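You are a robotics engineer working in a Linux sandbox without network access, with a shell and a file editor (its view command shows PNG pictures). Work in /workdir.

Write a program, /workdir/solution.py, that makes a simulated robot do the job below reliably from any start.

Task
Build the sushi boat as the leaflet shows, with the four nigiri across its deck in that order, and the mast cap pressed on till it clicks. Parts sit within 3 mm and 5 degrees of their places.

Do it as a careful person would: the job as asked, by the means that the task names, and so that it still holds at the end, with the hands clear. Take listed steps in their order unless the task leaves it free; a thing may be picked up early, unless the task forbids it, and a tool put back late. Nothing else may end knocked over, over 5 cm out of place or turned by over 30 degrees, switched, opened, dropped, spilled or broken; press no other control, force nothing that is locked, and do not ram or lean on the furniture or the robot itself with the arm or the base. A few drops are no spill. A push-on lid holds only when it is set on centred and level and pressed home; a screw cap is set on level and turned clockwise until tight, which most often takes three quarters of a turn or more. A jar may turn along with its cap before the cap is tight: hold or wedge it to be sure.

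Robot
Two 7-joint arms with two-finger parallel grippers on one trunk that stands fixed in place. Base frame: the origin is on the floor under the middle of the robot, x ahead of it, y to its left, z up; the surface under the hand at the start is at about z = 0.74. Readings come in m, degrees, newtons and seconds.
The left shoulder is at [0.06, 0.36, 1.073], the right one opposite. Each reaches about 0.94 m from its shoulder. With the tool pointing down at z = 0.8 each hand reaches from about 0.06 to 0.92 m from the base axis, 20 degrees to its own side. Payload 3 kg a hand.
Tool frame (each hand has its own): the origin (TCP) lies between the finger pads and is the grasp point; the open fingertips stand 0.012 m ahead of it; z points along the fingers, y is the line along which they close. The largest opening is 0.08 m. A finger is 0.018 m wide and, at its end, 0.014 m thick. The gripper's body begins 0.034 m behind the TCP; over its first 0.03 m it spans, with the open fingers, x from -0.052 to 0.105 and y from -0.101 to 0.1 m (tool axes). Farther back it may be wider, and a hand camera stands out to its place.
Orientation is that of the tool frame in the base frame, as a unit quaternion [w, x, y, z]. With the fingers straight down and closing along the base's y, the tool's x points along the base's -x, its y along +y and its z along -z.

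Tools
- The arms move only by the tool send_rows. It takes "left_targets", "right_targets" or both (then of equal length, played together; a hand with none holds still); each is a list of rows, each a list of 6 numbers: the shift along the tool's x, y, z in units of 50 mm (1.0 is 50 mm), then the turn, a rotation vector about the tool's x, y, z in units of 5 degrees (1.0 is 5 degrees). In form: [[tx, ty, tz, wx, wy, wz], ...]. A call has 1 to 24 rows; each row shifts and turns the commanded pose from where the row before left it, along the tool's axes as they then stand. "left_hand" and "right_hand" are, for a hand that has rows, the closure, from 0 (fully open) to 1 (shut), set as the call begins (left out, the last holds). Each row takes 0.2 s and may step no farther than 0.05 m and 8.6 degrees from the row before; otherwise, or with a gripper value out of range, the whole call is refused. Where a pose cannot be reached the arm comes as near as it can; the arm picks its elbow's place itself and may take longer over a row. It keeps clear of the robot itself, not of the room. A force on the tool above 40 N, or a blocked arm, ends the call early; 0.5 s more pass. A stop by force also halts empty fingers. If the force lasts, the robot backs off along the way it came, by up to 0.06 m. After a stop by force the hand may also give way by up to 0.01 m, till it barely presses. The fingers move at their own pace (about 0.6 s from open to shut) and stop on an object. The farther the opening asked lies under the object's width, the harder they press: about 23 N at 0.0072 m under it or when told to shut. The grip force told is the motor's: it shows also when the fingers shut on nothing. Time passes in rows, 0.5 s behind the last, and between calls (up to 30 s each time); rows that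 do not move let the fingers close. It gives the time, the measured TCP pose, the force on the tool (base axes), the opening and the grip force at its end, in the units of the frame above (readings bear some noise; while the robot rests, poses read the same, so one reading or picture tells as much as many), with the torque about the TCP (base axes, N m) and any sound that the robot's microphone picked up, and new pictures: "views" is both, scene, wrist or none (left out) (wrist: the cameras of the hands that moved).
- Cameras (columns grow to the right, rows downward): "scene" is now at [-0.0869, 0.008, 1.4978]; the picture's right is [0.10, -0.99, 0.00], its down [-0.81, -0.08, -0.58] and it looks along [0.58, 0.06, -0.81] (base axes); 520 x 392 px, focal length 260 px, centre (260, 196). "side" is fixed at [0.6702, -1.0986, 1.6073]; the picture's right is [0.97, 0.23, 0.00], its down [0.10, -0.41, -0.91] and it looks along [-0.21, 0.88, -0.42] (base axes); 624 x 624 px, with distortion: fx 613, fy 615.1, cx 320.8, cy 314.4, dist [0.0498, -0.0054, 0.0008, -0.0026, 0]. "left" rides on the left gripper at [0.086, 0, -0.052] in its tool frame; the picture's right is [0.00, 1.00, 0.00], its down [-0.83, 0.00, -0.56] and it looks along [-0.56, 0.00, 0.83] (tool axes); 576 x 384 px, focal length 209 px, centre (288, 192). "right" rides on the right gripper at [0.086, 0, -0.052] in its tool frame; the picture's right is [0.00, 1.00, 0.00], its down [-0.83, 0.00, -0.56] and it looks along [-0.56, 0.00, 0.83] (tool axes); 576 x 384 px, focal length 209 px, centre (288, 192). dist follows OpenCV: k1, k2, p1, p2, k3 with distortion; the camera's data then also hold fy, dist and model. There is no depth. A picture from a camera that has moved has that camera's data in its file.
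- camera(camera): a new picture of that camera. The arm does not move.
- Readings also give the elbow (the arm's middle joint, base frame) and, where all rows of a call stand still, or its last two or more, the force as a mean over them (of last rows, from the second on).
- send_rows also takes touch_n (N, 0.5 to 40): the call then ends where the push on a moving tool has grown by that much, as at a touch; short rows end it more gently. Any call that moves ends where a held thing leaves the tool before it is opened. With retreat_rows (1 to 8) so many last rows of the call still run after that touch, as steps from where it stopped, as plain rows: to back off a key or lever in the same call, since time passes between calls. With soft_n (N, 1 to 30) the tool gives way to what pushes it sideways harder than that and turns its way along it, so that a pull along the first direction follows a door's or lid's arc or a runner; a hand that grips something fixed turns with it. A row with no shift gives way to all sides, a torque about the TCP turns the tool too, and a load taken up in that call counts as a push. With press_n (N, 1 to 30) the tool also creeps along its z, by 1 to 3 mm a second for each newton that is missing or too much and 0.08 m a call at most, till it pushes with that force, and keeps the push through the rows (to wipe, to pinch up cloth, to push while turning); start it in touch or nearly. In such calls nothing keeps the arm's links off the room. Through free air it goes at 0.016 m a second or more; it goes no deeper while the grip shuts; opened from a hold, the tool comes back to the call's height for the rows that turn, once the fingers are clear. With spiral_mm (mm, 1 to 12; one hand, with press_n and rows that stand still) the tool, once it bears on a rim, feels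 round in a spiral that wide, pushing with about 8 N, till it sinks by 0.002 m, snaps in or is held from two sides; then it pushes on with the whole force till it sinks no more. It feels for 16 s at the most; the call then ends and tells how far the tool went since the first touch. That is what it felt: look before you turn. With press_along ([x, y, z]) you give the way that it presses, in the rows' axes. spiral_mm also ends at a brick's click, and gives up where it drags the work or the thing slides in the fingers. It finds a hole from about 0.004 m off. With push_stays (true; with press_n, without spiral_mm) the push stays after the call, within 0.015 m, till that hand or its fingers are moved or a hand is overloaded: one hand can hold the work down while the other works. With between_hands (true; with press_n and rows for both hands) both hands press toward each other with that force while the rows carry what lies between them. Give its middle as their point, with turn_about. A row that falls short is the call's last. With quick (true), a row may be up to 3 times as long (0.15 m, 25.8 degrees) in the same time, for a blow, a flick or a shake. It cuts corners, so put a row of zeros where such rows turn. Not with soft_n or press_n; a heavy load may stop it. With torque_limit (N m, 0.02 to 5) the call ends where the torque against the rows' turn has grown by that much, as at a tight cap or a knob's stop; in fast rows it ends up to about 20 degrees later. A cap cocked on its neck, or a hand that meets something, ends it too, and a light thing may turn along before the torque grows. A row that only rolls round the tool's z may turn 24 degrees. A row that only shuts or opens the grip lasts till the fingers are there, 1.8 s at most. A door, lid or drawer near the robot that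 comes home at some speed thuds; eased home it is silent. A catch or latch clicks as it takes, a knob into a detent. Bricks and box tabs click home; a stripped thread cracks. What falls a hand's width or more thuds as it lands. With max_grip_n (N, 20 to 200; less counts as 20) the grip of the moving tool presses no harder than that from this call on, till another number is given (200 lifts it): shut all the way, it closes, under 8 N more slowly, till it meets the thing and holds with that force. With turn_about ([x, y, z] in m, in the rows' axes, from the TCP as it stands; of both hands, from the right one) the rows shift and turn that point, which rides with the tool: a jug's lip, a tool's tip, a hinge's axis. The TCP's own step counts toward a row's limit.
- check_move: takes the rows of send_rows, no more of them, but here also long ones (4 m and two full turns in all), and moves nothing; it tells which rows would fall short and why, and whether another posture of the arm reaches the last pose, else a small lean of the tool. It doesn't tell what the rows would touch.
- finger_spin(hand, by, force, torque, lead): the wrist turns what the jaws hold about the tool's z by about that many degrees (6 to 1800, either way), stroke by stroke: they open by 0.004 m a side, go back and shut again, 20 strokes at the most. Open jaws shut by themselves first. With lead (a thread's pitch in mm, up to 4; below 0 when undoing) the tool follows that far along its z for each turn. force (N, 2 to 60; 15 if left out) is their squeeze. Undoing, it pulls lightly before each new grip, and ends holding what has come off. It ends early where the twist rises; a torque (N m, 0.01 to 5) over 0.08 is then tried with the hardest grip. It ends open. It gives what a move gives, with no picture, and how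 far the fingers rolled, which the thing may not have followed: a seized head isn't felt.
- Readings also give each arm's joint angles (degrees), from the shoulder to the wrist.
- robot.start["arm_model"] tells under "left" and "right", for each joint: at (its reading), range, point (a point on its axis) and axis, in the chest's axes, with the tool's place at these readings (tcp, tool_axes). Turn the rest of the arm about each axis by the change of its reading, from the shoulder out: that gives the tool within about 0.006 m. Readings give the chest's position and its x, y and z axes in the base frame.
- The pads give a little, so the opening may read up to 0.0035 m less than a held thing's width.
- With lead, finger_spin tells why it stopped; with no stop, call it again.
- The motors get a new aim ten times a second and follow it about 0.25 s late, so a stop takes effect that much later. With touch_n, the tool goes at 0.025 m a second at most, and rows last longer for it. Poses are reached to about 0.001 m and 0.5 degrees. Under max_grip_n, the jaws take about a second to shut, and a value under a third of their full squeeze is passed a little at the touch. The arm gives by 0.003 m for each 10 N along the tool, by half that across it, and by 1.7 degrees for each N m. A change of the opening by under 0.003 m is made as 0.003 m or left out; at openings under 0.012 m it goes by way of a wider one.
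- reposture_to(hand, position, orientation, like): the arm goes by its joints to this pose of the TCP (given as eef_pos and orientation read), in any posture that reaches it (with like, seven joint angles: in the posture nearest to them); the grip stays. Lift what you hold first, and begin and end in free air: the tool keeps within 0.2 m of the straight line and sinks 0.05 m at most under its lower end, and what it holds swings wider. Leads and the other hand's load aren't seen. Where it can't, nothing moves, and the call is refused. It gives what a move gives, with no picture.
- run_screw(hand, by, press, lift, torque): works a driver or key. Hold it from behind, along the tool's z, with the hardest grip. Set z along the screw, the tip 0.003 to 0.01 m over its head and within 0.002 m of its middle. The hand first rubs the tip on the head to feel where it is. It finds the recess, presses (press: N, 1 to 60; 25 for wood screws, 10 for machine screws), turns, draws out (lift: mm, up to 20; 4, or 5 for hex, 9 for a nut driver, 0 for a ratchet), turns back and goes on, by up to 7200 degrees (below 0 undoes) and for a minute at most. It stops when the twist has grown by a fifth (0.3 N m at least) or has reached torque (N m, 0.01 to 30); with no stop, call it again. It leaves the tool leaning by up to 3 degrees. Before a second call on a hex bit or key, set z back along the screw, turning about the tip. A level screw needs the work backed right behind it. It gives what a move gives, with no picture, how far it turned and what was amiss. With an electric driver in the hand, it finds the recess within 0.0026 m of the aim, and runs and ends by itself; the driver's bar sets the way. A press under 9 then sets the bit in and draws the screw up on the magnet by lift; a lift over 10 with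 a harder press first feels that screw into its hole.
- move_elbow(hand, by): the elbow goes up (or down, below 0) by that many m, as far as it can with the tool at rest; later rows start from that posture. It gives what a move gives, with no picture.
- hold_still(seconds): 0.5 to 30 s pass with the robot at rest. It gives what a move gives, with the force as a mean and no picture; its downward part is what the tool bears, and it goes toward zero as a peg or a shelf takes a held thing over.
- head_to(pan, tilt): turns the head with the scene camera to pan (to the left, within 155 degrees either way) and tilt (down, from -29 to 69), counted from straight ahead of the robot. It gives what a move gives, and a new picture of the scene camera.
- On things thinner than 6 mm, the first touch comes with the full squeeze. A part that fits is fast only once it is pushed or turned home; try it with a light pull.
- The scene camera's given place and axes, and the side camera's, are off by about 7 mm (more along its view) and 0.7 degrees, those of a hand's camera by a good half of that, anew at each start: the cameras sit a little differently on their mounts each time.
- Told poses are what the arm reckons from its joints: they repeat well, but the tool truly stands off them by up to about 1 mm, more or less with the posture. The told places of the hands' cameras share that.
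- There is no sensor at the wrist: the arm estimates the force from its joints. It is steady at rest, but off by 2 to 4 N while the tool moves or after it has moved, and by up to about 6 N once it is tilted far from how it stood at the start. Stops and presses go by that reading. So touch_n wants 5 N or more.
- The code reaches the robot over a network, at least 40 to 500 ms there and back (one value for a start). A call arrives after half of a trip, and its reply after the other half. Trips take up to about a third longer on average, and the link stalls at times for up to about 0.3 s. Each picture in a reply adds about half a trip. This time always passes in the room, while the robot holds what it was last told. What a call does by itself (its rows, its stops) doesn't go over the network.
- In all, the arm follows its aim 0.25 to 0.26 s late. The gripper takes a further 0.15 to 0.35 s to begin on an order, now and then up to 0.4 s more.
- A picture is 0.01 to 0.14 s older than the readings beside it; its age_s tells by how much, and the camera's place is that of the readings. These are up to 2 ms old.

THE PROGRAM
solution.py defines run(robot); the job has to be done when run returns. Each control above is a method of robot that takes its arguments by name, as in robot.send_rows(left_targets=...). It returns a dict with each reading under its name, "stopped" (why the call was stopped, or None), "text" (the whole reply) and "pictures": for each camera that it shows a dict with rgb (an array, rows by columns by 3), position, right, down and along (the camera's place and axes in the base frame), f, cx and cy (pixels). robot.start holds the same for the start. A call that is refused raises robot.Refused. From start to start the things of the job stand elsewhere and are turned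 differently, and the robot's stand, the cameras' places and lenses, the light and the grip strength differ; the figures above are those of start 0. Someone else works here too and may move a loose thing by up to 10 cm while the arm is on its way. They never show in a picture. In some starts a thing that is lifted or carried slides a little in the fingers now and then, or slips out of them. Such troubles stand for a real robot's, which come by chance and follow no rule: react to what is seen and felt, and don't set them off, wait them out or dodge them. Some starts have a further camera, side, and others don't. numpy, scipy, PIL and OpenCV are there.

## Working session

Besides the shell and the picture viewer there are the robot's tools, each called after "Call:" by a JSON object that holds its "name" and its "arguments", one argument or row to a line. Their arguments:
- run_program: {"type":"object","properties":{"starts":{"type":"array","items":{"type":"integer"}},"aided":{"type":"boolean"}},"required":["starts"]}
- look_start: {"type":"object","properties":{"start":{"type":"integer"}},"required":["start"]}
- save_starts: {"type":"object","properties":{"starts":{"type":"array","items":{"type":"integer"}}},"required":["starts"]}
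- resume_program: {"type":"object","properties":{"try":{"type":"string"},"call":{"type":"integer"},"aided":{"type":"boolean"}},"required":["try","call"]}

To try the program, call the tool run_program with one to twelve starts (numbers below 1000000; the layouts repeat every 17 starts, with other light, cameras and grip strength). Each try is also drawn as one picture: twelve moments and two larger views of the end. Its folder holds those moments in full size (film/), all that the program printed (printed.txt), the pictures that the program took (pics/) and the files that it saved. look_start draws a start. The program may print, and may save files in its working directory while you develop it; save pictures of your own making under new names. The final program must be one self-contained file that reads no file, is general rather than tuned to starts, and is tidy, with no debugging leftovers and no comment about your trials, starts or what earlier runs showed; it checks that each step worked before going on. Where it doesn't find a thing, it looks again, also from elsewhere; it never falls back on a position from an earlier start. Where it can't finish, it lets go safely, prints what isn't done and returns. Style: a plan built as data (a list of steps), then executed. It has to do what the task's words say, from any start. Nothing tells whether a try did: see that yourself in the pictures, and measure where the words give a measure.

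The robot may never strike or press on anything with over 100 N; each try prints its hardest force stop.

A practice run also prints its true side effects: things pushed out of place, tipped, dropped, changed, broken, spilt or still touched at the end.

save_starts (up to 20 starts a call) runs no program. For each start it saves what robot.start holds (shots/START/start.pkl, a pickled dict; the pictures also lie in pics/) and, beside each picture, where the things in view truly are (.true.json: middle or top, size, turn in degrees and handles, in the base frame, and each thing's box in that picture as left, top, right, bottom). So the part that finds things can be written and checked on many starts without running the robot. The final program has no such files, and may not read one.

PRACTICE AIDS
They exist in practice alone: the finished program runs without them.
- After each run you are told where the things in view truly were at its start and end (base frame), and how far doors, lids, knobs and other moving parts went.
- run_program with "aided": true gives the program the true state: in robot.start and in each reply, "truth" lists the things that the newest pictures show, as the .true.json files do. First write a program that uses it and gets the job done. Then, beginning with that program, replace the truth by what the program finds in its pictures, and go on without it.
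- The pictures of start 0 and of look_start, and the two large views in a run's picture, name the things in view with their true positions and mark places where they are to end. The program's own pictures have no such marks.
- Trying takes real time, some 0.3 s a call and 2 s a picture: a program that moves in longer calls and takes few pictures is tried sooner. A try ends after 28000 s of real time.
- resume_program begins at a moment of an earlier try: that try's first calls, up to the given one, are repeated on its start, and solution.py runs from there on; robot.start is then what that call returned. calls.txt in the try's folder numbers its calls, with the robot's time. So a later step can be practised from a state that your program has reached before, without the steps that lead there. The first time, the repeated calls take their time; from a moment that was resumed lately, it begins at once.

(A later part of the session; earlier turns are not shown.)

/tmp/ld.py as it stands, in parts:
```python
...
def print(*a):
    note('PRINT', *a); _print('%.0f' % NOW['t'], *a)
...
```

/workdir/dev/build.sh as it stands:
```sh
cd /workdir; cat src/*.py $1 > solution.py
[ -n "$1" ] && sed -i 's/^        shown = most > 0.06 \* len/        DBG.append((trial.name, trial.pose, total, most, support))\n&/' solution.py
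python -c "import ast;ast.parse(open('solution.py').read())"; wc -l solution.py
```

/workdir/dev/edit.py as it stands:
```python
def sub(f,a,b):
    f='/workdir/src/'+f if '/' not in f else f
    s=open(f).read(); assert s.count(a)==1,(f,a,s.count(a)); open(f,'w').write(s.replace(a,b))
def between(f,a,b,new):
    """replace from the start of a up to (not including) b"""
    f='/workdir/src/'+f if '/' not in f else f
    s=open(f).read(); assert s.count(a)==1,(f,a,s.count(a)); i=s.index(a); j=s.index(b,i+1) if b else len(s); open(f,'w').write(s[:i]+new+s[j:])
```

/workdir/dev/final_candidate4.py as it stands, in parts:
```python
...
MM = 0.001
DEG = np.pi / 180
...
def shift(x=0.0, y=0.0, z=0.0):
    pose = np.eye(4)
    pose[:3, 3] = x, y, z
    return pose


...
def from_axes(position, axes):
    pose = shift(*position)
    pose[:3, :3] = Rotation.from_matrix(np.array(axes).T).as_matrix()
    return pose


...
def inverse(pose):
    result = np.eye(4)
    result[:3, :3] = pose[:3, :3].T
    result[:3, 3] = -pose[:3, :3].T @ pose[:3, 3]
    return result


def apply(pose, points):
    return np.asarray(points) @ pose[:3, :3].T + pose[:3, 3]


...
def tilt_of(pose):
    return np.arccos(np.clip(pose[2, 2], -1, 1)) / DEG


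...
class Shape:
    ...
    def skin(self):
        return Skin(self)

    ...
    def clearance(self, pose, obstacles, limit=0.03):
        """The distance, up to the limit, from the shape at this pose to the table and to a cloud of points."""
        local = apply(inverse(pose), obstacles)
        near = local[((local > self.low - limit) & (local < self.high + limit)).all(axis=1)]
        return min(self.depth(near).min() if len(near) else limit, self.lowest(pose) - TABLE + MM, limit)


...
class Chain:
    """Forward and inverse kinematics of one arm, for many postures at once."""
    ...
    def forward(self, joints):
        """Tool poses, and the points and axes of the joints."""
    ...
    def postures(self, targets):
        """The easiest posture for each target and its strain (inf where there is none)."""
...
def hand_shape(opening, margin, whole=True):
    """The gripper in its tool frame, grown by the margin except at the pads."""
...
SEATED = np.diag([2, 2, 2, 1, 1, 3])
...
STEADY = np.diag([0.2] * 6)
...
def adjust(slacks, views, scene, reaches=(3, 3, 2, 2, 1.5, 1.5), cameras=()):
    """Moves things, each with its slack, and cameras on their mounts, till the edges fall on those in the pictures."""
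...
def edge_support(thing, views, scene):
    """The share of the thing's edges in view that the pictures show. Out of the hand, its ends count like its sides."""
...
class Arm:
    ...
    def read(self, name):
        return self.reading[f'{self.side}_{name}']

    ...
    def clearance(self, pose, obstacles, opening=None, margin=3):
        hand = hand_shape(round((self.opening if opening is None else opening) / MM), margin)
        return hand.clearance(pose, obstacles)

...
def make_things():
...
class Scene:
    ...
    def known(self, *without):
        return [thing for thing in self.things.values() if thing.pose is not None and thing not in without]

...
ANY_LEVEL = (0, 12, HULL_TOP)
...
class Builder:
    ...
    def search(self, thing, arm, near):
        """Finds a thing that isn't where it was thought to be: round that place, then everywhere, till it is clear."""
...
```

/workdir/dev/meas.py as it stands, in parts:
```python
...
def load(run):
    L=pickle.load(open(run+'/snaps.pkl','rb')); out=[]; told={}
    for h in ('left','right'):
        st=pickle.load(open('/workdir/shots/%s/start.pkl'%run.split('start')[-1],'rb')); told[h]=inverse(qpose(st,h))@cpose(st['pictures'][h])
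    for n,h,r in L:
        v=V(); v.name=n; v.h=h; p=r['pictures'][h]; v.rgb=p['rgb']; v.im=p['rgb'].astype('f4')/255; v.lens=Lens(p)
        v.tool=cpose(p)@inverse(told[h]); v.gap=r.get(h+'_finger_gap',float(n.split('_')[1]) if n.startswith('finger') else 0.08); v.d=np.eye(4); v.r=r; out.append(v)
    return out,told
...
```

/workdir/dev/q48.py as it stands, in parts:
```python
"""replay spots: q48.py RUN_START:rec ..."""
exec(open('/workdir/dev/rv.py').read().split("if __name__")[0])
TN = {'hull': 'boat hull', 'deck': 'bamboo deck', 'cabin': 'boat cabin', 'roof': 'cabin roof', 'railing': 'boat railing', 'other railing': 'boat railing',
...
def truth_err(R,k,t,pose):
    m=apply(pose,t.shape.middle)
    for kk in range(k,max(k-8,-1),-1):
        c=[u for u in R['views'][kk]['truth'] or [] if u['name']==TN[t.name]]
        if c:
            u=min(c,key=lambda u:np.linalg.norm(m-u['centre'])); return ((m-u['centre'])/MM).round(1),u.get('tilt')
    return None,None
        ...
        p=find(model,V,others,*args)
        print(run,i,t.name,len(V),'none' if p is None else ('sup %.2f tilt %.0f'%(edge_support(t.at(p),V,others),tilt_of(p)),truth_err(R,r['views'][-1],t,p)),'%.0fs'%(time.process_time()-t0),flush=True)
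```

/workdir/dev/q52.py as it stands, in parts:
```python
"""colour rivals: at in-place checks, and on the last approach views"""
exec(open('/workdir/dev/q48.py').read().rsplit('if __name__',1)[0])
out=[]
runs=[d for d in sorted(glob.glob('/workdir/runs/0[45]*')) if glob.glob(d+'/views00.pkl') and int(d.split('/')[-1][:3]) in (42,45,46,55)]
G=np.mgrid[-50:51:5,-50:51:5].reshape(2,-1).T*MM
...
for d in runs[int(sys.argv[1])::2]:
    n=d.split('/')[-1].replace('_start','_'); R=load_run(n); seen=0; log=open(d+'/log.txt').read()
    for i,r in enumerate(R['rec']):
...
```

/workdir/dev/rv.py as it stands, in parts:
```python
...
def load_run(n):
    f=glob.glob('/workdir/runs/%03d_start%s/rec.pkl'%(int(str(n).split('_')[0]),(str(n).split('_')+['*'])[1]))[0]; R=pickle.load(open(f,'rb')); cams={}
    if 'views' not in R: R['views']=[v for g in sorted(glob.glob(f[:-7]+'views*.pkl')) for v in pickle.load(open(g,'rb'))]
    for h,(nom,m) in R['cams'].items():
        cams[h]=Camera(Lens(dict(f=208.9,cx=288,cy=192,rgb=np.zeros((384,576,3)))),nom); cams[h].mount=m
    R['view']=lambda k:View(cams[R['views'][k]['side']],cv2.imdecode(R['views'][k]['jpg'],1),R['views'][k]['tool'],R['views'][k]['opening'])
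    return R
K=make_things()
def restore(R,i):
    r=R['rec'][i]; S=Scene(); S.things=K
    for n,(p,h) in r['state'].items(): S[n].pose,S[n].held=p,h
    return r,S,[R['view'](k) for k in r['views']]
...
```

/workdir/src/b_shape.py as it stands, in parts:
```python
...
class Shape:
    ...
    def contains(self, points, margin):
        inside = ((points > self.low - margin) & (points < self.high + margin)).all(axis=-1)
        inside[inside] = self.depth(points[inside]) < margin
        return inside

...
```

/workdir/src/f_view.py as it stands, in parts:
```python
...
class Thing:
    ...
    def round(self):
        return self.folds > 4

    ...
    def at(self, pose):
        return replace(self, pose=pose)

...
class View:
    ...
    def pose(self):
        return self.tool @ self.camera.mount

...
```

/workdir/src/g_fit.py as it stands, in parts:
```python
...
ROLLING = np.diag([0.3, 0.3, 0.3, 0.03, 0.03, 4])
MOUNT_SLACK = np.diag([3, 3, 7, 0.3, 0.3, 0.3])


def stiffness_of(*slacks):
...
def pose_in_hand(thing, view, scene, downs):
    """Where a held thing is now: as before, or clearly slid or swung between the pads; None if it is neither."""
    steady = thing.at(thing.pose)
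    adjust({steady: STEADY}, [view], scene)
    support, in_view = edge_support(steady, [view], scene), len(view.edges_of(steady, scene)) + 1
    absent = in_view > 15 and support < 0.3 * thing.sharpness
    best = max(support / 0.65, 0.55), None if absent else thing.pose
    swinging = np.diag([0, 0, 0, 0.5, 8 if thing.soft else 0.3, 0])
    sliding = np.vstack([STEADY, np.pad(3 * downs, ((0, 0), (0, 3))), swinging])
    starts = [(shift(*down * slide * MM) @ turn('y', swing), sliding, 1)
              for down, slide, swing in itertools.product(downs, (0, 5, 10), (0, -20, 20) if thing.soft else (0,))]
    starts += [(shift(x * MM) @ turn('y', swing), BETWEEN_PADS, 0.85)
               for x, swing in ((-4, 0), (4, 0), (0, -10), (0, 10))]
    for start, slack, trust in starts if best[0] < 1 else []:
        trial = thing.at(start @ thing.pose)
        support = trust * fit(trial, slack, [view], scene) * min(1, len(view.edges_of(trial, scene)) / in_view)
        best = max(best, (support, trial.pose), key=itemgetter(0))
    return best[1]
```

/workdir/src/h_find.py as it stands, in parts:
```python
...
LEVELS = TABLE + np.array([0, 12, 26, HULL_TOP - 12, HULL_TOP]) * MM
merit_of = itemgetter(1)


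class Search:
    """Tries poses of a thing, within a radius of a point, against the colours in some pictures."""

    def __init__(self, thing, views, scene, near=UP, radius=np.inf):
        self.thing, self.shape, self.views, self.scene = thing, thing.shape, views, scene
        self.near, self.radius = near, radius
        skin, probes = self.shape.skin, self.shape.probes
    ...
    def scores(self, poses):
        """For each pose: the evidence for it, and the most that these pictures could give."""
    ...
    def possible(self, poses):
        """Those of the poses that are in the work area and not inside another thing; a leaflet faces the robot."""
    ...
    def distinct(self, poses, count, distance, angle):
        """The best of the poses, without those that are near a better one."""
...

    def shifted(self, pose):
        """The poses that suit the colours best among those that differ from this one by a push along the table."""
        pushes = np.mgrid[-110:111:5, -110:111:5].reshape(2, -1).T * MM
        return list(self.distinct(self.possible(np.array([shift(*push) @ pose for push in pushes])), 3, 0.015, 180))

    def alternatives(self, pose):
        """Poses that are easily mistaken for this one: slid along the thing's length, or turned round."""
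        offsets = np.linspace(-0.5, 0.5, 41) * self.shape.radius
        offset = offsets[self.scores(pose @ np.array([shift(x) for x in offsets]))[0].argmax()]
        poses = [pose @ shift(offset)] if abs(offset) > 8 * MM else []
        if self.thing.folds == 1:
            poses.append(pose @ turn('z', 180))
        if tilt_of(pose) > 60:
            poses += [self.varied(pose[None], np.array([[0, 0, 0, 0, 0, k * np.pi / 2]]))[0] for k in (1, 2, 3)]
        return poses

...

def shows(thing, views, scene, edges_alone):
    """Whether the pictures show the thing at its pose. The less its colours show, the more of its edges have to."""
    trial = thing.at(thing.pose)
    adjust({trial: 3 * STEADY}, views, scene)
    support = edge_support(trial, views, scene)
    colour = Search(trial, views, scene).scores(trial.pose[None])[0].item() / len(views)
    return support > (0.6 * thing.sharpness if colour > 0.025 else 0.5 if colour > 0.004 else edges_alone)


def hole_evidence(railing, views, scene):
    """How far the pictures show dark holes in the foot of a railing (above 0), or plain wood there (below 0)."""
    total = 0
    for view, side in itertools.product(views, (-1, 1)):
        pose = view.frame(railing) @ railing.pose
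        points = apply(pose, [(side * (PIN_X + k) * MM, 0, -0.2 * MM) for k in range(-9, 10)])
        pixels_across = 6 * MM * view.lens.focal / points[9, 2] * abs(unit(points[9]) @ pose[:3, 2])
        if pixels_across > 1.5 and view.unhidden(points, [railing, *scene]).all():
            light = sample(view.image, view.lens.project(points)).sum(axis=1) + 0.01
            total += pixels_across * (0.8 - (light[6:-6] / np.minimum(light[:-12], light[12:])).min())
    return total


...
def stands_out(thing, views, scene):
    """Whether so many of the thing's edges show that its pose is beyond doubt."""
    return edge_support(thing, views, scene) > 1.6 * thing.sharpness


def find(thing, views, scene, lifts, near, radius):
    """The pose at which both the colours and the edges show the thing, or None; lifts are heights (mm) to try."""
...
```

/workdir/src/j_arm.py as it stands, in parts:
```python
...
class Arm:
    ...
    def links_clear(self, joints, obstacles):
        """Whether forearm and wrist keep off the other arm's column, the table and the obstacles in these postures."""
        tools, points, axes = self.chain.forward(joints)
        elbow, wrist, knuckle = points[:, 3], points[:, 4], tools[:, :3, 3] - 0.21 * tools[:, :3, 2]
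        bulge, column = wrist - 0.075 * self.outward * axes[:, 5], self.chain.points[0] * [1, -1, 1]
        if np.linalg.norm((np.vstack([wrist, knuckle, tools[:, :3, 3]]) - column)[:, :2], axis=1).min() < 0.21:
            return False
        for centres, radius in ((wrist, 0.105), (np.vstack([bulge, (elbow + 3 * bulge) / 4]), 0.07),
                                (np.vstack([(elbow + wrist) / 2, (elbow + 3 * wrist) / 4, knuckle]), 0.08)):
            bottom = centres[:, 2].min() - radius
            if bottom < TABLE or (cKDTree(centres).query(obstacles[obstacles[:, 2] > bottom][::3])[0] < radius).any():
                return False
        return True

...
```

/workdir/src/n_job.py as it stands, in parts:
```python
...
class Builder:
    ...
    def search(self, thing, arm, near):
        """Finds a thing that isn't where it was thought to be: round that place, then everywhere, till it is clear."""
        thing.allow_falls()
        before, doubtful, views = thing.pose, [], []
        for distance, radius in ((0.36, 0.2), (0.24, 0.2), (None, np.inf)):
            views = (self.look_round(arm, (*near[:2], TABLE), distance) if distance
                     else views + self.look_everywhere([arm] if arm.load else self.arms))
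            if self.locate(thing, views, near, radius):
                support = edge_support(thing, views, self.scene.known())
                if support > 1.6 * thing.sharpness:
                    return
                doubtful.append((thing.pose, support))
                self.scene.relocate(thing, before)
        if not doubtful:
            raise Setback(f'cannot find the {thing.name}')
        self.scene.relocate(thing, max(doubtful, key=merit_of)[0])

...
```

```bash
cd /workdir && cat > /tmp/s.py <<'E'
import pickle,numpy as np,collections
D=pickle.load(open('/tmp/q52_0.pkl','rb'))+pickle.load(open('/tmp/q52_1.pkl','rb')); print(len(D))
for d in D:
    if d[8]>1.25*max(d[6],0)+0.025: print(*d[:5],'sup %.2f own %.3f/%.3f rival %.3f/%.3f at %.0f true err %.1f'%d[5:])
E
python /tmp/s.py
```

```text
1459
near 042_106 47 1 cabin sup 0.94 own 0.009/0.205 rival 0.044/0.206 at 5 true err 1.3
near 042_111 25 0 railing sup 1.00 own 0.047/0.103 rival 0.108/0.100 at 40 true err 0.7
near 042_111 76 0 tuna sup 0.01 own -0.197/0.246 rival 0.135/0.209 at 71 true err 73.0
near 042_116 14 0 deck sup 0.12 own 0.022/0.270 rival 0.206/0.286 at 54 true err 83.5
near 045_123 89 0 prawn sup 0.85 own 0.080/0.187 rival 0.154/0.200 at 5 true err 0.3
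near 045_132 164 0 cap sup 0.00 own -0.213/0.266 rival 0.194/0.271 at 56 true err 57.6
near 046_143 137 0 cap sup 0.84 own 0.000/0.000 rival 0.040/0.044 at 50 true err 0.5
near 046_147 86 0 omelette sup 0.28 own 0.029/0.030 rival 0.091/0.094 at 29 true err 300.7
near 046_147 87 0 omelette sup 0.32 own 0.017/0.016 rival 0.069/0.067 at 25 true err 303.3
near 046_151 113 0 mackerel sup 0.97 own 0.053/0.233 rival 0.105/0.234 at 5 true err 0.9
near 055_197 50 1 cabin sup 0.96 own -0.003/0.160 rival 0.028/0.054 at 51 true err 0.2
near 055_199 14 0 deck sup 0.39 own 0.080/0.264 rival 0.230/0.207 at 39 true err 28.9
near 055_199 14 1 deck sup 0.32 own 0.032/0.185 rival 0.157/0.167 at 29 true err 28.9
seat 055_199 24 3 deck sup 0.60 own 0.166/0.141 rival 0.233/0.205 at 46 true err 27.3
seat 055_199 74 4 deck sup 0.42 own 0.207/0.174 rival 0.368/0.309 at 35 true err 32.9
near 055_84 87 1 tuna sup 0.81 own 0.032/0.220 rival 0.066/0.220 at 10 true err 0.9
near 045_124 25 0 railing sup 1.00 own 0.030/0.104 rival 0.078/0.103 at 50 true err 0.1
near 045_131 104 1 mackerel sup 0.82 own 0.028/0.217 rival 0.062/0.217 at 7 true err 0.5
near 046_139 25 0 railing sup 1.00 own 0.031/0.103 rival 0.075/0.102 at 50 true err 1.4
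near 046_139 36 0 other railing sup 0.86 own 0.038/0.104 rival 0.077/0.103 at 51 true err 0.9
near 046_139 99 1 mackerel sup 0.85 own 0.023/0.222 rival 0.056/0.223 at 22 true err 1.5
near 046_145 47 0 cabin sup 0.92 own 0.033/0.211 rival 0.069/0.213 at 7 true err 0.9
near 055_196 47 0 cabin sup 0.89 own 0.061/0.214 rival 0.116/0.217 at 11 true err 0.8
near 055_58 17 0 deck sup 0.12 own -0.007/0.244 rival 0.142/0.222 at 50 true err 68.5
```

```bash
cd /workdir && export OMP_NUM_THREADS=1 OPENBLAS_NUM_THREADS=1; cat > /tmp/e4.py <<'E'
exec(open('dev/edit.py').read())
between('h_find.py','    def shifted(','    def alternatives(','''    def shifted(self, pose):
        """The poses that suit the colours best among those that a push leads to from this one."""
        return list(self.distinct(self.possible(pushed(pose, 110)), 3, 0.015, 180))

''')
sub('h_find.py','''merit_of = itemgetter(1)

''','''merit_of = itemgetter(1)


def pushed(pose, reach):
    """The poses that differ from this one by a level push of up to so many mm each way."""
    steps = np.arange(-reach, reach + 1, 5) * MM
    return np.array([shift(x, y) @ pose for x in steps for y in steps])

''')
between('h_find.py','def shows(','def hole_evidence(','''def shows(thing, views, scene, edges_alone):
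    """Whether the pictures show the thing at its pose.

    The less its colours show there, or the better they suit a place close by, the more of its edges have to show.
    """
    trial = thing.at(thing.pose)
    adjust({trial: 3 * STEADY}, views, scene)
    support = edge_support(trial, views, scene)
    colours = Search(trial, views, scene).scores(pushed(trial.pose, 50))[0] / len(views)
    colour = colours[len(colours) // 2]
    if colours.max() > 1.25 * max(colour, 0) + 0.025 and support < 2 * thing.sharpness:
        return False
    return support > (0.6 * thing.sharpness if colour > 0.025 else 0.5 if colour > 0.004 else edges_alone)


''')
E
python /tmp/e4.py; cat > dev/q53.py <<'E'
"""replay every 'shows' of the logs whose pose can be told, and compare"""
exec(open('/workdir/dev/q48.py').read().rsplit('if __name__',1)[0])
import re
runs=[d for d in sorted(glob.glob('/workdir/runs/0[45]*')) if glob.glob(d+'/views00.pkl') and int(d.split('/')[-1][:3]) in (42,45,46,55)]
N=0
for d in runs[int(sys.argv[1])::2]:
    n=d.split('/')[-1].replace('_start','_'); R=load_run(n); last=None
    for l in open(d+'/log.txt'):
        m=re.search(r'#(\d+) ',l)
        if m: last=int(m[1]); first=True
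        m=re.search(r'shows (True|False) v(\d+) (\S+) col(\S+)',l)
        if not m or last is None or last>300: continue
        r=R['rec'][last]
        if r['result'][0] is None or r['kind']=='load': continue
        r,S,V=restore(R,last); t=S[r['name']]; t.pose=r['result'][0]; k=int(m[2])
        whole=first and r['kind']=='refit'; first=False
        V=V if whole else [R['view'](k)]
        s=edge_support(t,V,S.known())
        if abs(s-float(m[3]))>0.1: continue
        new=shows(t,V,S.known(t),0.62 if whole and np.array_equal(r['slack'],SEATED) else 0.5); N+=1
        if bool(new)!=(m[1]=='True'): print(n,last,t.name,len(V),l.strip()[7:],'->',new,truth_err(R,k,t,t.pose),flush=True)
print(N)
E
(python dev/q53.py 0 & python dev/q53.py 1; wait)
```

```text
042_111 36 other railing 1  shows True v45 0.77 col0.038 -> False (array([-0.4, -1.5, -0.1]), 0)
045_125 141 mast 1   shows True v223 0.51 col0.058 -> False (array([-0. , -0.8,  0.8]), 0)
046_138 156 mackerel 1   shows True v200 0.60 col0.010 -> False (array([ 1.6,  0.1, -0.1]), 0)
046_150 172 railing 4   shows True v210 0.52 col-0.001 -> False (array([123.9,   1.1,  -0.2]), 0)
055_199 14 deck 1  shows True v16 0.39 col0.080 -> False (array([28.6, -4. , -0.3]), 0)
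055_199 14 deck 1  shows True v17 0.32 col0.032 -> False (array([28.6, -4. , -0.3]), 0)
055_199 74 deck 4  shows True v82 0.42 col0.207 -> False (array([-32.8,   2.3, -13.6]), 17)
797
853
```

```bash
cd /workdir && export OMP_NUM_THREADS=1 OPENBLAS_NUM_THREADS=1; cat > /tmp/e5.py <<'E'
exec(open('dev/edit.py').read())
between('h_find.py','def shows(','def hole_evidence(','''def shows(thing, views, scene, edges_alone):
    """Whether the pictures show the thing at its pose. The less its colours show, the more of its edges have to.

    The deck's slats and its recess pass for its edges, so its colour must not suit a place close by much better.
    """
    trial = thing.at(thing.pose)
    adjust({trial: 3 * STEADY}, views, scene)
    support, search = edge_support(trial, views, scene), Search(trial, views, scene)
    colour = search.scores(trial.pose[None])[0].item() / len(views)
    if thing.name == 'deck' and support < 0.72:
        if search.scores(pushed(trial.pose, 50))[0].max() / len(views) > 1.2 * colour + 0.02:
            return False
    return support > (0.6 * thing.sharpness if colour > 0.025 else 0.5 if colour > 0.004 else edges_alone)


''')
E
python /tmp/e5.py; sed -i "s/        s=edge_support(t,V,S.known())/        if t.name!='deck': continue\n&/" dev/q53.py; (python dev/q53.py 0 & python dev/q53.py 1; wait)
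```

```text
51
055_199 14 deck 1  shows True v16 0.39 col0.080 -> False (array([28.6, -4. , -0.3]), 0)
055_199 14 deck 1  shows True v17 0.32 col0.032 -> False (array([28.6, -4. , -0.3]), 0)
055_199 24 deck 3  shows True v28 0.60 col0.166 -> False (array([-27.3,   0.1, -14.3]), 17)
055_199 74 deck 4  shows True v82 0.42 col0.207 -> False (array([-32.8,   2.3, -13.6]), 17)
55
```

```bash
cd /workdir && export OMP_NUM_THREADS=1 OPENBLAS_NUM_THREADS=1; grep -n "def contains" -A12 src/b_shape.py; cat > dev/q54.py <<'E'
exec(open('/workdir/dev/q48.py').read().rsplit('if __name__',1)[0])
import re
PAD=np.array([(x,0,z) for x in range(-9,10,3) for z in (-6,0,6,12)])*MM
for d in sorted(glob.glob('/workdir/runs/0[345]*')):
    if not os.path.exists(d+'/rec.pkl') or int(d.split('/')[-1][:3])<36: continue
    rec=pickle.load(open(d+'/rec.pkl','rb'))['rec']
    for l in open(d+'/log.txt'):
        m=re.search(r'#(\d+) .*SLID (.*)',l)
        if m:
            r=rec[int(m[1])]; t=K[r['name']]; P=apply(inverse(r['result'][0]),PAD)
            g=next((g for g in range(-3,12) if t.shape.contains(P,g*MM).any()),99)
            if g>-1: print(d.split('/')[-1],m[1],t.name,'gap',g,m[2][:120])
E
python dev/q54.py | awk '!s[$1 $3]++ || $5>0' | head -40
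```

```text
154:    def contains(self, points, margin):
155-        inside = ((points > self.low - margin) & (points < self.high + margin)).all(axis=-1)
156-        inside[inside] = self.depth(points[inside]) < margin
157-        return inside
158-
159-    def hides(self, points, eye):
160-        hidden = np.zeros(len(points), bool)
161-        near = passes_near(points, eye, self.middle, self.radius)
162-        if near.any():
163-            hidden[near] = np.any([solid.hides(points[near], eye) for solid in self.solids], axis=0)
164-        return hidden
165-
166-    def lowest(self, pose):
055_start199 15 deck gap 5 0.70 [-0.1 0.5 18.5 0.4 0.6 0.2] err[28.7 -2.4 -19.4] yaw-0.4 tilt1/0
```

```bash
cd /workdir && export OMP_NUM_THREADS=1 OPENBLAS_NUM_THREADS=1; grep -c SLID runs/0[45]*/log.txt | awk -F: '{s+=$2} END {print s}'; cat > /tmp/e6.py <<'E'
exec(open('dev/edit.py').read())
sub('g_fit.py','''        best = max(best, (support, trial.pose), key=itemgetter(0))
''','''        if thing.shape.contains(apply(inverse(trial.pose), PINCHED), 2 * MM).any():
            best = max(best, (support, trial.pose), key=itemgetter(0))
''')
sub('g_fit.py','''MOUNT_SLACK = np.diag([3, 3, 7, 0.3, 0.3, 0.3])
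''','''MOUNT_SLACK = np.diag([3, 3, 7, 0.3, 0.3, 0.3])
PINCHED = np.array([(x, 0, z) for x in range(-9, 10, 3) for z in (-6, 0, 6, 12)]) * MM  # points between the pads
''')
E
python /tmp/e6.py; cat > dev/q55.py <<'E'
exec(open('/workdir/dev/q48.py').read().rsplit('if __name__',1)[0])
R=load_run('55_199')
for i in (24,74):
    K=make_things(); r,S,V=restore(R,i); t=S['deck']; others=S.known(t); t0=time.process_time()
    p=find(t,V,others,ANY_LEVEL,t.middle,0.14)
    print(i,None if p is None else ('sup %.2f tilt %.0f'%(edge_support(t.at(p),V,others),tilt_of(p)),truth_err(R,r['views'][-1],t,p)),time.process_time()-t0)
E
python dev/q55.py
```

```text
71
24 ('sup 0.51 tilt 0', (array([  3.7,  -0.1, -13.7]), 17)) 7.5137956699999995
74 ('sup 0.75 tilt 18', (array([ 0.4,  0.2, -0.4]), 17)) 3.1199229850000005
```

```bash
cd /workdir && export OMP_NUM_THREADS=1 OPENBLAS_NUM_THREADS=1; python dev/unused.py; grep -n "blocked" -B8 -A4 runs/055_start196/log.txt | cut -c1-160; grep -n -i "blocked" runs/0[45]*/printed.txt | cut -c1-140 | head -30
```

```text
unused ['__getitem__', '__init__', '__str__', 'run']
survey {'step'}
undefined set()
275-1147.4 APPROACH cap left cost1.0 w18 open30 lean5 [5.5 0.0 14.0] call 608
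276-1167.4  #139 spot cap 3 views ratio1.00 sup0.36 moved3 err[0.0 0.1 -0.1] yaw-5.4 tilt85/85
277-1167.4   shows True v184 0.34 col0.288
278-1167.4 GRASP cap
279-1177.9   shows True v185 0.32 col0.266
280-1186.4  #140 cap  held 0.29 err[0.4 -0.7 0.2] yaw-16.9 tilt85/85
281-1186.4   gap17.0 force40.5 in hand [-0.1 -0.0 0.2 0.0 -0.0 -0.0]
282-1186.4 INSERT cap call 626
283:1198.1   stop: stopped (left hand): the arm was blocked; the commanded pose heard None F [-3.2 -4.0 -0.4]
284:1198.1 PRINT Setback: stopped (left hand): the arm was blocked; the commanded pose is now the measured one
285-1198.1 RECOVER
286-1199.0 TRUTH sushi boat leaflet moved [4.0 0.0 0.0]
287-1199.0  #141 cap  held 0.29 err[-0.5 -0.6 0.7] yaw15.4 tilt8/9
288-1201.7 INSERT cap call 632
289:1203.5   stop: stopped in row 3 (left hand): the arm was blocked; the comma heard None F [-3.1 -4.2 -1.2]
290:1203.5 PRINT Setback: stopped in row 3 (left hand): the arm was blocked; the commanded pose is now the measured one
291-1203.5 RECOVER
292-1204.4  #142 cap  held 0.19 err[-0.3 -0.3 0.4] yaw14.6 tilt2/3
293-1207.2 INSERT cap call 635
294-1210.1 TRUTH sushi boat leaflet moved [4.0 0.0 0.0]
runs/042_start68/printed.txt:8:1258 Setback: stopped in row 9 (right hand): the arm was blocked (forearm on something outside); the commande
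runs/045_start131/printed.txt:1:608 Setback: stopped in row 3 (left hand): the arm was blocked (arm near the robot's body); the commanded po
runs/055_start196/printed.txt:1:1198 Setback: stopped (left hand): the arm was blocked; the commanded pose is now the measured one
runs/055_start196/printed.txt:2:1204 Setback: stopped in row 3 (left hand): the arm was blocked; the commanded pose is now the measured one
```

```bash
cd /workdir && export OMP_NUM_THREADS=1 OPENBLAS_NUM_THREADS=1; sed -n 295,320p runs/055_start196/log.txt | cut -c1-150; sed -n 624,642p runs/055_start196/calls.txt | cut -c1-330; ls runs/055_start196 runs/055_start196/film; cat src/d_chain.py
```

```text
1213.1  #143 cap  held 0.20 err[0.2 -0.9 -0.1] yaw15.0 tilt0/2
1213.1  #144 sail  0.88>0.91  [0.6 -0.1 0.5 -0.1 0.1 0.0] err[-0.3 0.1 0.1] yaw0.1 tilt0/0
1219.3  #145 cap  held 0.23 err[-0.3 -0.0 0.5] yaw15.0 tilt0/1
1219.3  #146 sail  0.89>0.88  [0.0 0.0 0.2 -0.1 0.1 0.0] err[-0.3 0.2 0.3] yaw0.1 tilt0/0
1225.2  #147 cap  held 0.31 err[-0.5 -0.1 0.1] yaw15.0 tilt0/2
1225.2  #148 sail  0.86>0.86  [0.1 0.0 0.1 -0.0 0.1 0.0] err[-0.2 0.2 0.4] yaw0.1 tilt0/0
1233.0   touch [-0.6 -0.7 6.6] F [-3.8 -4.5 0.2] [-2.8 -3.5 2.6]
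1233.9  #149 cap  held 0.34 err[-0.5 -0.5 -0.1] yaw15.1 tilt1/3
1233.9   lowered True pecks 1 at [-0.8 -0.3 -1.0 0.2 0.2 -0.0]
1233.9 RELEASE cap F [-2.9 -3.5 2.9]
1244.0  #150 hull  0.84>0.85  [-0.4 -0.7 -0.0 -0.0 -0.0 0.4] err[-0.3 -0.5 -0.0] yaw-0.2 tilt0/0
1244.0  #151 sail  0.74>0.79  [-0.5 0.7 -0.0 -0.0 -0.0 -0.2] err[-0.4 0.2 0.4] yaw0.3 tilt0/0
1244.0  #152 cap  0.33>0.42  [-0.3 -0.5 0.2 0.1 -0.0 -0.3] err[0.5 -0.3 1.1] yaw-16.0 tilt0/0
1244.0   shows True v196 0.42 col0.144
1244.0 IN PLACE cap
1262.3  #153 hull  0.78>0.80  [0.8 0.0 -0.0 -0.0 -0.1 -0.3] err[0.5 -0.5 -0.1] yaw-0.6 tilt0/0
1262.3  #154 sail  0.66>0.68  [0.0 -0.2 -0.7 0.2 -0.3 0.3] err[-0.4 0.0 -0.3] yaw0.2 tilt0/0
1262.3  #155 cap  0.35>0.34  [0.2 -0.2 -0.3 -0.1 0.4 -0.2] err[0.7 -0.3 -0.1] yaw-16.0 tilt0/0
1262.3   shows True v199 0.34 col0.148
1262.3 IN PLACE cap
1273.9   touch [0.9 0.6 7.9] F [0.1 1.3 0.7] [-0.2 0.4 0.9]
1276.6 press 12 [504.4 -139.7 990.9] 
1279.3   stop: None heard snap F [0.0 1.0 20.9]
1279.3 press 18 [505.2 -138.7 989.7] snap
1281.6 INSPECT call 677
1310.8  #156 hull  0.96>0.96  [-0.1 0.1 0.5 0.1 0.0 0.0] err[0.4 -0.4 0.6] yaw-0.5 tilt0/0
624 1183.2 s send_rows
625 1185.5 s send_rows
626 1186.4 s send_rows
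627 1189.6 s send_rows
628 1192.0 s reposture_to
629 1194.5 s reposture_to
630 1198.1 s reposture_to
631 1199.0 s send_rows
632 1201.7 s send_rows
633 1203.5 s send_rows
634 1204.4 s send_rows
635 1207.2 s send_rows
636 1209.2 s send_rows
637 1210.1 s send_rows
638 1212.2 s send_rows
639 1213.1 s send_rows
640 1215.3 s send_rows
641 1216.8 s send_rows
642 1218.4 s send_rows
runs/055_start196:
calls.txt
film
film.png
log.txt
pics
printed.txt
rec.pkl
solution.py
views00.pkl
views01.pkl
views02.pkl
views03.pkl

runs/055_start196/film:
00_0s.png
01_37s.png
02_73s.png
03_143s.png
04_205s.png
05_296s.png
06_472s.png
07_657s.png
08_853s.png
09_999s.png
10_1166s.png
11_1321s.png


# ---------------------------------------------------------------- kinematics

class Chain:
    """Forward and inverse kinematics of one arm, for many postures at once."""

    def __init__(self, model, chest):
        self.zero = np.array(model['at']) * DEG
        self.low, self.high = np.array(model['range']).T * DEG
        self.points = apply(chest, model['point'])
        self.axes = unit(np.array(model['axis']) @ chest[:3, :3].T)
        self.tool = chest @ from_axes(model['tcp'], model['tool_axes'])
        self.cross = np.array([np.cross(np.eye(3), axis) for axis in self.axes])
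        self.shunned = []  # postures that the robot has refused

    def forward(self, joints):
        """Tool poses, and the points and axes of the joints."""
        angles = np.atleast_2d(joints) - self.zero
        count = len(angles)
        frame = np.tile(np.eye(4), (count, 1, 1))
        step = frame.copy()
        points, axes = np.empty((count, 7, 3)), np.empty((count, 7, 3))
        sines, versines = np.sin(angles), 1 - np.cos(angles)
        for j, (point, axis, cross) in enumerate(zip(self.points, self.axes, self.cross)):
            points[:, j] = frame[:, :3, :3] @ point + frame[:, :3, 3]
            axes[:, j] = frame[:, :3, :3] @ axis
            step[:, :3, :3] = (np.eye(3) + sines[:, j, None, None] * cross
                               + versines[:, j, None, None] * (cross @ cross))
            step[:, :3, 3] = point - step[:, :3, :3] @ point
            frame = frame @ step
        return frame @ self.tool, points, axes

    def solve(self, targets, seeds, relax=0.3, rounds=40):
        """Postures near the seeds that reach the targets, and whether they do."""
        joints = np.array(seeds, float)
        for i in range(rounds + 1):
            tools, points, axes = self.forward(joints)
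            twist = Rotation.from_matrix(targets[:, :3, :3] @ tools[:, :3, :3].transpose(0, 2, 1))
            error = np.c_[targets[:, :3, 3] - tools[:, :3, 3], 0.3 * twist.as_rotvec()]
            if i == rounds:
                break
            levers = np.cross(axes, tools[:, None, :3, 3] - points)
            jacobian = np.concatenate([levers, 0.3 * axes], axis=2).transpose(0, 2, 1)
            wish = -relax * self.strain_slope(joints) * (i < rounds - 10)
            error = error - (jacobian @ wish[..., None])[..., 0]
            square = jacobian @ jacobian.transpose(0, 2, 1) + 2e-4 * np.eye(6)
            step = wish + (jacobian.transpose(0, 2, 1) @ np.linalg.solve(square, error[..., None]))[..., 0]
            step /= np.maximum(1, np.abs(step).max(axis=1, keepdims=True) / 0.35)
            joints = np.clip(joints + step, self.low + 4 * DEG, self.high - 4 * DEG)
        return joints, np.linalg.norm(error, axis=1) < 0.5 * MM

    def excess(self, joints):
        """How far each joint is inside the last part of its range (signed)."""
        margin = np.array([30, 20, 30, 25, 30, 25, 30]) * DEG
        low = self.low + margin + np.array([0, 0, 0, 20, 0, 20, 0]) * DEG
        return joints - np.clip(joints, low, self.high - margin)

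    def strain_slope(self, joints):
        slope = self.excess(joints)
        slope[:, 2] += 0.4 * joints[:, 2]
        return slope

    def strain(self, joints):
        """A cost that is low with the elbow up and all joints well inside their ranges."""
        shun = sum(np.exp(-((joints - posture) ** 2).sum(axis=1)) for posture in self.shunned)
        return 6 * (self.excess(joints) ** 2).sum(axis=1) + 0.4 * joints[:, 2] ** 2 + 0.1 * joints[:, 4] ** 2 + shun

    def postures(self, targets):
        """The easiest posture for each target and its strain (inf where there is none)."""
        targets = np.array(targets)
        reach = targets[:, :3, 3] - self.points[0]
        bearing = np.arctan2(reach[:, 1], reach[:, 0]) * self.axes[0, 2]
        postures, strains = np.zeros((len(targets), 7)), np.full(len(targets), np.inf)
        for twist in (0, -1, 1):
            index = np.flatnonzero(strains > 4)
            if len(index):
                seed = np.array([-40 * twist, 20, 40 * twist, 115, 70 * twist, 50, 0]) * DEG
                seeds = np.tile(seed, (3, len(index), 1))
                seeds[..., 0] += bearing[index]
                seeds[..., 6] = np.array([[-150], [-45], [60]]) * DEG
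                joints, reached = self.solve(np.tile(targets[index], (3, 1, 1)), seeds.reshape(-1, 7))
                joints = joints[reached]
                for k, posture, strain in zip(np.tile(index, 3)[reached], joints, self.strain(joints)):
                    if strain < strains[k]:
                        postures[k], strains[k] = posture, strain
        return postures, strains
```

```bash
cd /workdir && export OMP_NUM_THREADS=1 OPENBLAS_NUM_THREADS=1; cat > dev/q56.py <<'E'
exec(open('/workdir/dev/q48.py').read().rsplit('if __name__',1)[0])
R=load_run('55_196'); r,S,V=restore(R,141)
st=R['start']; ch=Chain(st['arm_model']['left'],from_axes(st['chest position'],st['chest axes']))
L=S['leaflet']; print('leaflet',L.pose[:3,3],np.arctan2(L.pose[1,0],L.pose[0,0])/DEG,[u for u in R['views'][186]['truth'] if 'leaf' in u['name']],[u for u in R['views'][5]['truth'] if 'leaf' in u['name']])
ob=apply(L.pose,L.shape.skin.points); T=cKDTree(ob); print(apply(L.pose,L.shape.solids[0].corners)[:4])
for k in range(187,195):
    tool=R['views'][k]['read']; (q,),(s,)=ch.postures([tool]); tools,P,A=ch.forward(q); P=P[0];A=A[0]
    kn=tool[:3,3]-0.21*tool[:3,2]; wrist=P[4]; bulge=wrist-0.075*A[5]
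    print(k,R['views'][k]['t'],tool[:3,3],'z',tool[:3,2],'y',tool[:3,1],'q',(q/DEG).round(),'wrist',wrist,'d wrist %.3f bulge %.3f knuckle %.3f hand %.3f'%(*T.query([wrist,bulge,kn])[0],hand_shape(17,3).clearance(tool,ob)))
E
python dev/q56.py; python dev/rv.py 55_196 v188 v189
```

```text
leaflet [0.79 0.03 0.74] -89.06354295513928 [{'name': 'sushi boat leaflet', 'centre': [0.79, 0.03, 0.873], 'size': [0.42, 0.193, 0.265], 'yaw': -89.0, 'tilt': 0, 'foot_top_z': [0.74, 1.005]}] [{'name': 'sushi boat leaflet', 'centre': [0.79, 0.03, 0.873], 'size': [0.42, 0.193, 0.265], 'yaw': -89.0, 'tilt': 0, 'foot_top_z': [0.74, 1.005]}]
[[ 0.69  0.24  0.74]
 [ 0.7  -0.18  0.74]
 [ 0.89 -0.18  1.01]
 [ 0.88  0.24  1.01]]
187 1186.4 [0.6  0.33 0.78] z [ 0.08 -0.03 -1.  ] y [-0.31 -0.95  0.  ] q [ -13.   30.   14.  131.  -18.   16. -182.] wrist [0.5  0.36 0.98] d wrist 0.320 bulge 0.316 knuckle 0.254 hand 0.026
188 1199.0 [ 0.58 -0.06  0.97] z [-0.86 -0.5  -0.11] y [-0.5   0.86 -0.08] q [ 20.  65.   3.  51.  63. 120.  51.] wrist [0.72 0.11 1.04] d wrist 0.157 bulge 0.182 knuckle 0.093 hand 0.030
189 1204.4 [ 0.57 -0.06  0.98] z [-0.89 -0.46 -0.03] y [-0.46  0.89 -0.01] q [ 20.  68.   4.  46.  66. 124.  58.] wrist [0.72 0.1  1.03] d wrist 0.150 bulge 0.175 knuckle 0.092 hand 0.030
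190 1210.1 [ 0.57 -0.07  0.98] z [-0.89 -0.45 -0.  ] y [-0.45  0.89  0.  ] q [ 20.  71.   4.  43.  67. 126.  60.] wrist [0.72 0.09 1.02] d wrist 0.143 bulge 0.169 knuckle 0.088 hand 0.030
191 1213.1 [ 0.51 -0.14  1.  ] z [-0.89 -0.45 -0.  ] y [-0.45  0.89  0.  ] q [ 28.  59.   3.  61.  70. 118.  56.] wrist [0.66 0.02 1.05] d wrist 0.209 bulge 0.232 knuckle 0.152 hand 0.030
192 1219.3 [ 0.51 -0.14  0.99] z [-0.89 -0.45 -0.  ] y [-0.45  0.89  0.05] q [ 28.  60.   3.  60.  70. 117.  59.] wrist [0.66 0.02 1.04] d wrist 0.203 bulge 0.225 knuckle 0.145 hand 0.030
193 1225.2 [ 0.51 -0.14  0.98] z [-0.89 -0.46  0.  ] y [-0.45  0.89  0.06] q [ 28.  61.   3.  60.  70. 117.  59.] wrist [0.66 0.02 1.03] d wrist 0.199 bulge 0.220 knuckle 0.141 hand 0.030
194 1233.9 [ 0.51 -0.14  0.97] z [-0.89 -0.46  0.01] y [-0.45  0.89  0.08] q [ 28.  63.   3.  59.  69. 117.  59.] wrist [0.66 0.02 1.02] d wrist 0.189 bulge 0.209 knuckle 0.131 hand 0.030
```

View /workdir/runs/055_start196/film/10_1166s.png

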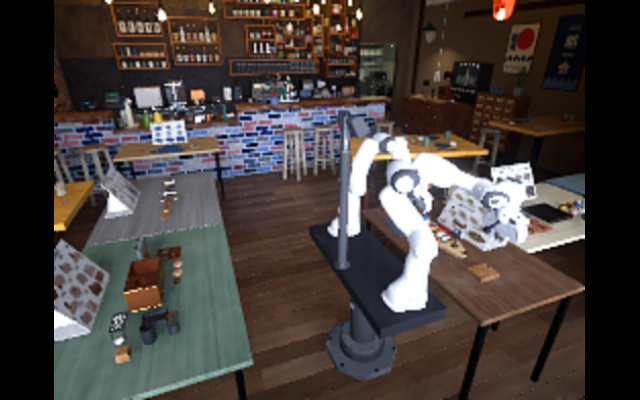

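```bash
cd /workdir && export OMP_NUM_THREADS=1 OPENBLAS_NUM_THREADS=1; cat > /tmp/e7.py <<'E'
exec(open('dev/edit.py').read())
sub('j_arm.py','''        elbow, wrist, knuckle = points[:, 3], points[:, 4], tools[:, :3, 3] - 0.21 * tools[:, :3, 2]
''','''        elbow, wrist = points[:, 3], points[:, 4]
        knuckle, heel = (tools[:, :3, 3] - behind * tools[:, :3, 2] for behind in (0.21, 0.26))
''')
sub('j_arm.py','''(np.vstack([bulge, (elbow + 3 * bulge) / 4]), 0.07)''','''(np.vstack([heel, bulge, (elbow + 3 * bulge) / 4]), 0.07)''')
E
python /tmp/e7.py; python dev/unused.py; cat dev/paper.py | head -60; cat dev/t9.py | head -40
```

```text
unused ['__getitem__', '__init__', '__str__', 'run']
survey {'step'}
undefined set()
"""dry runs of the whole plan on a paper robot with perfect sight: paper.py P_MOVE P_DROP seed..."""
exec(open('/workdir/dev/lib.py').read()); exec(open('/workdir/dev/why.py').read()); DBG=[]
import types, traceback
P_MOVE,P_DROP=map(float,sys.argv[1:3]); OUT=[]; G={}
class Refused(Exception): pass
edge_support=lambda *a: np.random.uniform(0.4,0.9)
class Paper:
    Refused=Refused
    def __init__(s,start):
        s.start=start; s.r={k:v for k,v in start.items() if k!='pictures'}; s.calls=0
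        s.ch={h:Chain(start['arm_model'][h],from_axes(start['chest position'],start['chest axes'])) for h in ('left','right')}
        s.cmd={h:qpose(start,h) for h in s.ch}
    def put(s,h,j):
        T=s.ch[h].forward(j)[0][0]
        s.r=dict(s.r,**{h+'_joint angles':j/DEG,h+'_eef_pos':T[:3,3],h+'_orientation':np.roll(Rotation.from_matrix(T[:3,:3]).as_quat(),1),'stopped':None}); s.calls+=1; return s.r
    def send_rows(s,**k):
        h='left' if 'left_targets' in k else 'right'; j=np.array(s.r[h+'_joint angles'])*DEG; last=s.cmd[h]
        for n,row in enumerate(k[h+'_targets']):
            s.cmd[h]=s.cmd[h]@from_vector(np.array(row)*ROW_UNITS)
            if apart(last,s.cmd[h])[0]>0.03 or n==len(k[h+'_targets'])-1: j=s.ch[h].solve(s.cmd[h][None],[j],relax=0,rounds=8)[0][0]; last=s.cmd[h]
        if h+'_hand' in k: s.r=dict(s.r,**{h+'_finger_gap':max(0.08*(1-k[h+'_hand']),G.get('width',0))})
        return s.put(h,j)
    def reposture_to(s,hand,position,orientation,like):
        j=np.array(like)*DEG; s.cmd[hand]=s.ch[hand].forward(j)[0][0]; return s.put(hand,j)
def scatter(b,thing,centre,radius,rests):
    S=b.scene; obs=S.obstacles(thing)
    for _ in range(300):
        rest=rests[R.integers(len(rests))]; d=R.normal(size=2); d*=radius*R.uniform(.3,1)/np.linalg.norm(d)
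        p=turn('z',R.uniform(0,360))@rest if rest is not None else thing.pose
        p=shift(*(centre[:2]+d-apply(p,thing.shape.middle)[:2]))@p; p=raised(p,TABLE-thing.shape.lowest(p)); m=apply(p,thing.shape.middle)
        if 0.26<m[0]<0.8 and abs(m[1])<0.58 and not thing.shape.contains(apply(inverse(p),obs[:,:]*[1,1,0]+[0,0,m[2]]),0.003).any(): thing.pose=p; return
class Fake(Builder):
    def survey(b,step): b.scene.mark_ground()
    def locate(b,thing,views,near=UP,radius=np.inf):
        if thing in G['lost']:
            scatter(b,thing,G['lost'].pop(thing),0.12,thing.rests); OUT.append('drop %s t%.0f'%(thing.name,tilt_of(thing.pose)))
        elif thing.grips and not thing.hangs and thing not in b.scene.built and R.random()<P_MOVE and G.get('stuck') is not thing:
            scatter(b,thing,thing.middle,0.1,[None]); OUT.append('move '+thing.name)
        return True
    def refit(b,*a): return True
    def refit_base(b,*a): pass
    def follow_load(b,arm,view): return arm.load not in G['lost']
    def gone(b,*a): return False
    def in_place(b,step,arm,views):
        t=b.scene[step.part]; g=b.goal(step); good=np.linalg.norm((t.pose-g)[:3,3])<0.004
        b.scene.built=[p for p in b.scene.built if p is not t]+[t]*bool(good)
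        if good: t.pose=g
        return good
    def close_on(b,thing,hold):
        G['width']=hold.grip.width; Builder.close_on(b,thing,hold); G['width']=0; G['picks']+=1
    def grasp(b,thing,hold,depth):
        Builder.grasp(b,thing,hold,depth)
        if R.random()<P_DROP and thing.name!='deck':
            G['lost'][thing]=hold.tool[:3,3] if R.random()<.5 else hold.arm.leave.pose[:3,3]; raise Setback('dropped')
    def lower(b,arm,pose,depth=0,push=6):
        home=pose@inverse(arm.load.pose); arm.settle(raised(home,(depth+4)*MM)); arm.move(home,0.002); return True
    def travel(b,arm,goal):
        try: Builder.travel(b,arm,goal)
        except Setback:
            others=[o.body() for o in b.arms if o is not arm and not o.at_home]
"""the survey again, from the pictures of recorded runs"""
exec(open('/workdir/dev/rv.py').read().split("if __name__")[0])
import gc
import time, types
TN = {'hull': 'boat hull', 'deck': 'bamboo deck', 'cabin': 'boat cabin', 'roof': 'cabin roof', 'railing': 'boat railing', 'other railing': 'boat railing',
      'mast': 'boat mast', 'sail': 'boat sail', 'cap': 'mast cap', 'slate': 'sushi slate', 'leaflet':'sushi boat leaflet', **{n: n + ' nigiri' for n in NIGIRI}}
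for n in sys.argv[1:]:
    R=load_run(n); first=R['rec'][0]['views']; V=[R['view'](k) for k in first]; t0=time.time()
    cams=list({v.camera:0 for v in V})
    for c in cams: c.mount=c.nominal
    b=Builder.__new__(Builder); b.scene=Scene(); more=[V[2:]]
    b.arms=[types.SimpleNamespace(camera=v.camera,take_picture=lambda v=v:v) for v in V[:2]]
    b.look_everywhere=lambda *a:more.pop() if more else []
    T={}
    for k in first:
        for t in R['views'][k]['truth'] or []: T[t['name'],tuple(np.round(t['centre'],2)) if 'rail' in t['name'] else 0]=t
    out=n; info={}; spot=b.spot
    def sp(thing,*a):
        DBG.clear(); r=spot(thing,*a); d=[x for x in DBG if x[1] is thing.pose]
        if d: info[thing.name]=(d[0][2]/d[0][3],d[0][4])
        return r
    b.spot=sp
    try: b.survey(None)
    except Setback as e: out+=' !!'+str(e)
    for name,th in b.scene.things.items():
        c=[t for t in T.values() if t['name']==TN.get(name)]
        if th.pose is None or not c: continue
        t=min(c,key=lambda t:np.linalg.norm(th.middle-t['centre'])); d=np.linalg.norm((th.middle-t['centre'])[:2])/MM
        ra,su=info.get(name,(1,1))
        if d>(3 if name!='leaflet' else 7): out+=' %s %.0f%s'%(name,d,'!!'*int(d>8))
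        if ra<0.45 or su<th.sharpness+0.1: out+=' (%s %.2f/%.2f)'%(name,ra,su)
    print(out,'%.0fs'%(time.time()-t0),flush=True)
import resource; print('peak MB', resource.getrusage(resource.RUSAGE_SELF).ru_maxrss//1024)
```

```bash
cd /workdir && export OMP_NUM_THREADS=1 OPENBLAS_NUM_THREADS=1; cat > /tmp/e8.py <<'E'
exec(open('dev/edit.py').read())
sub('n_job.py','''                support = edge_support(thing, views, self.scene.known())
                if support > 1.6 * thing.sharpness:
                    return
                doubtful.append((thing.pose, support))
''','''                if stands_out(thing, views, self.scene.known()):
                    return
                doubtful.append((thing.pose, edge_support(thing, views, self.scene.known())))
''')
E
python /tmp/e8.py; (timeout 560 python dev/paper.py 0.1 0.05 1 2 3 4 5 6 7 8 9 10 > /tmp/p1.txt 2>&1 & timeout 560 python dev/t9.py 55_198 55_199 55_192 55_195 55_196 55_197 46_143 46_147 45_123 42_111 > /tmp/p2.txt 2>&1; wait); cut -c1-250 /tmp/p1.txt; cat /tmp/p2.txt
```

```text
1 L1 ok picks 14 cpu58 drop roof t0; drop sail t0; pull sail
2 L2 ok picks 13 cpu62 
3 L3 ok picks 12 cpu62 move deck*2; move omelette; move mackerel
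4 L4 ok picks 13 cpu60 
5 L5 ok picks 15 cpu113 move other railing*2; move roof*2; move tuna; drop cap t0
6 L6 ok picks 15 cpu108 move tuna
7 L7 ok picks 13 cpu57 move cabin; move mackerel; drop mast t88
55_198 51s
55_199 50s
55_192 51s
55_195 49s
55_196 50s
55_197 51s
46_143 51s
46_147 50s
45_123 59s
42_111 53s
peak MB 1025
```

```bash
cd /workdir && bash dev/build.sh dev/log.py
```

```text
2478 solution.py
```

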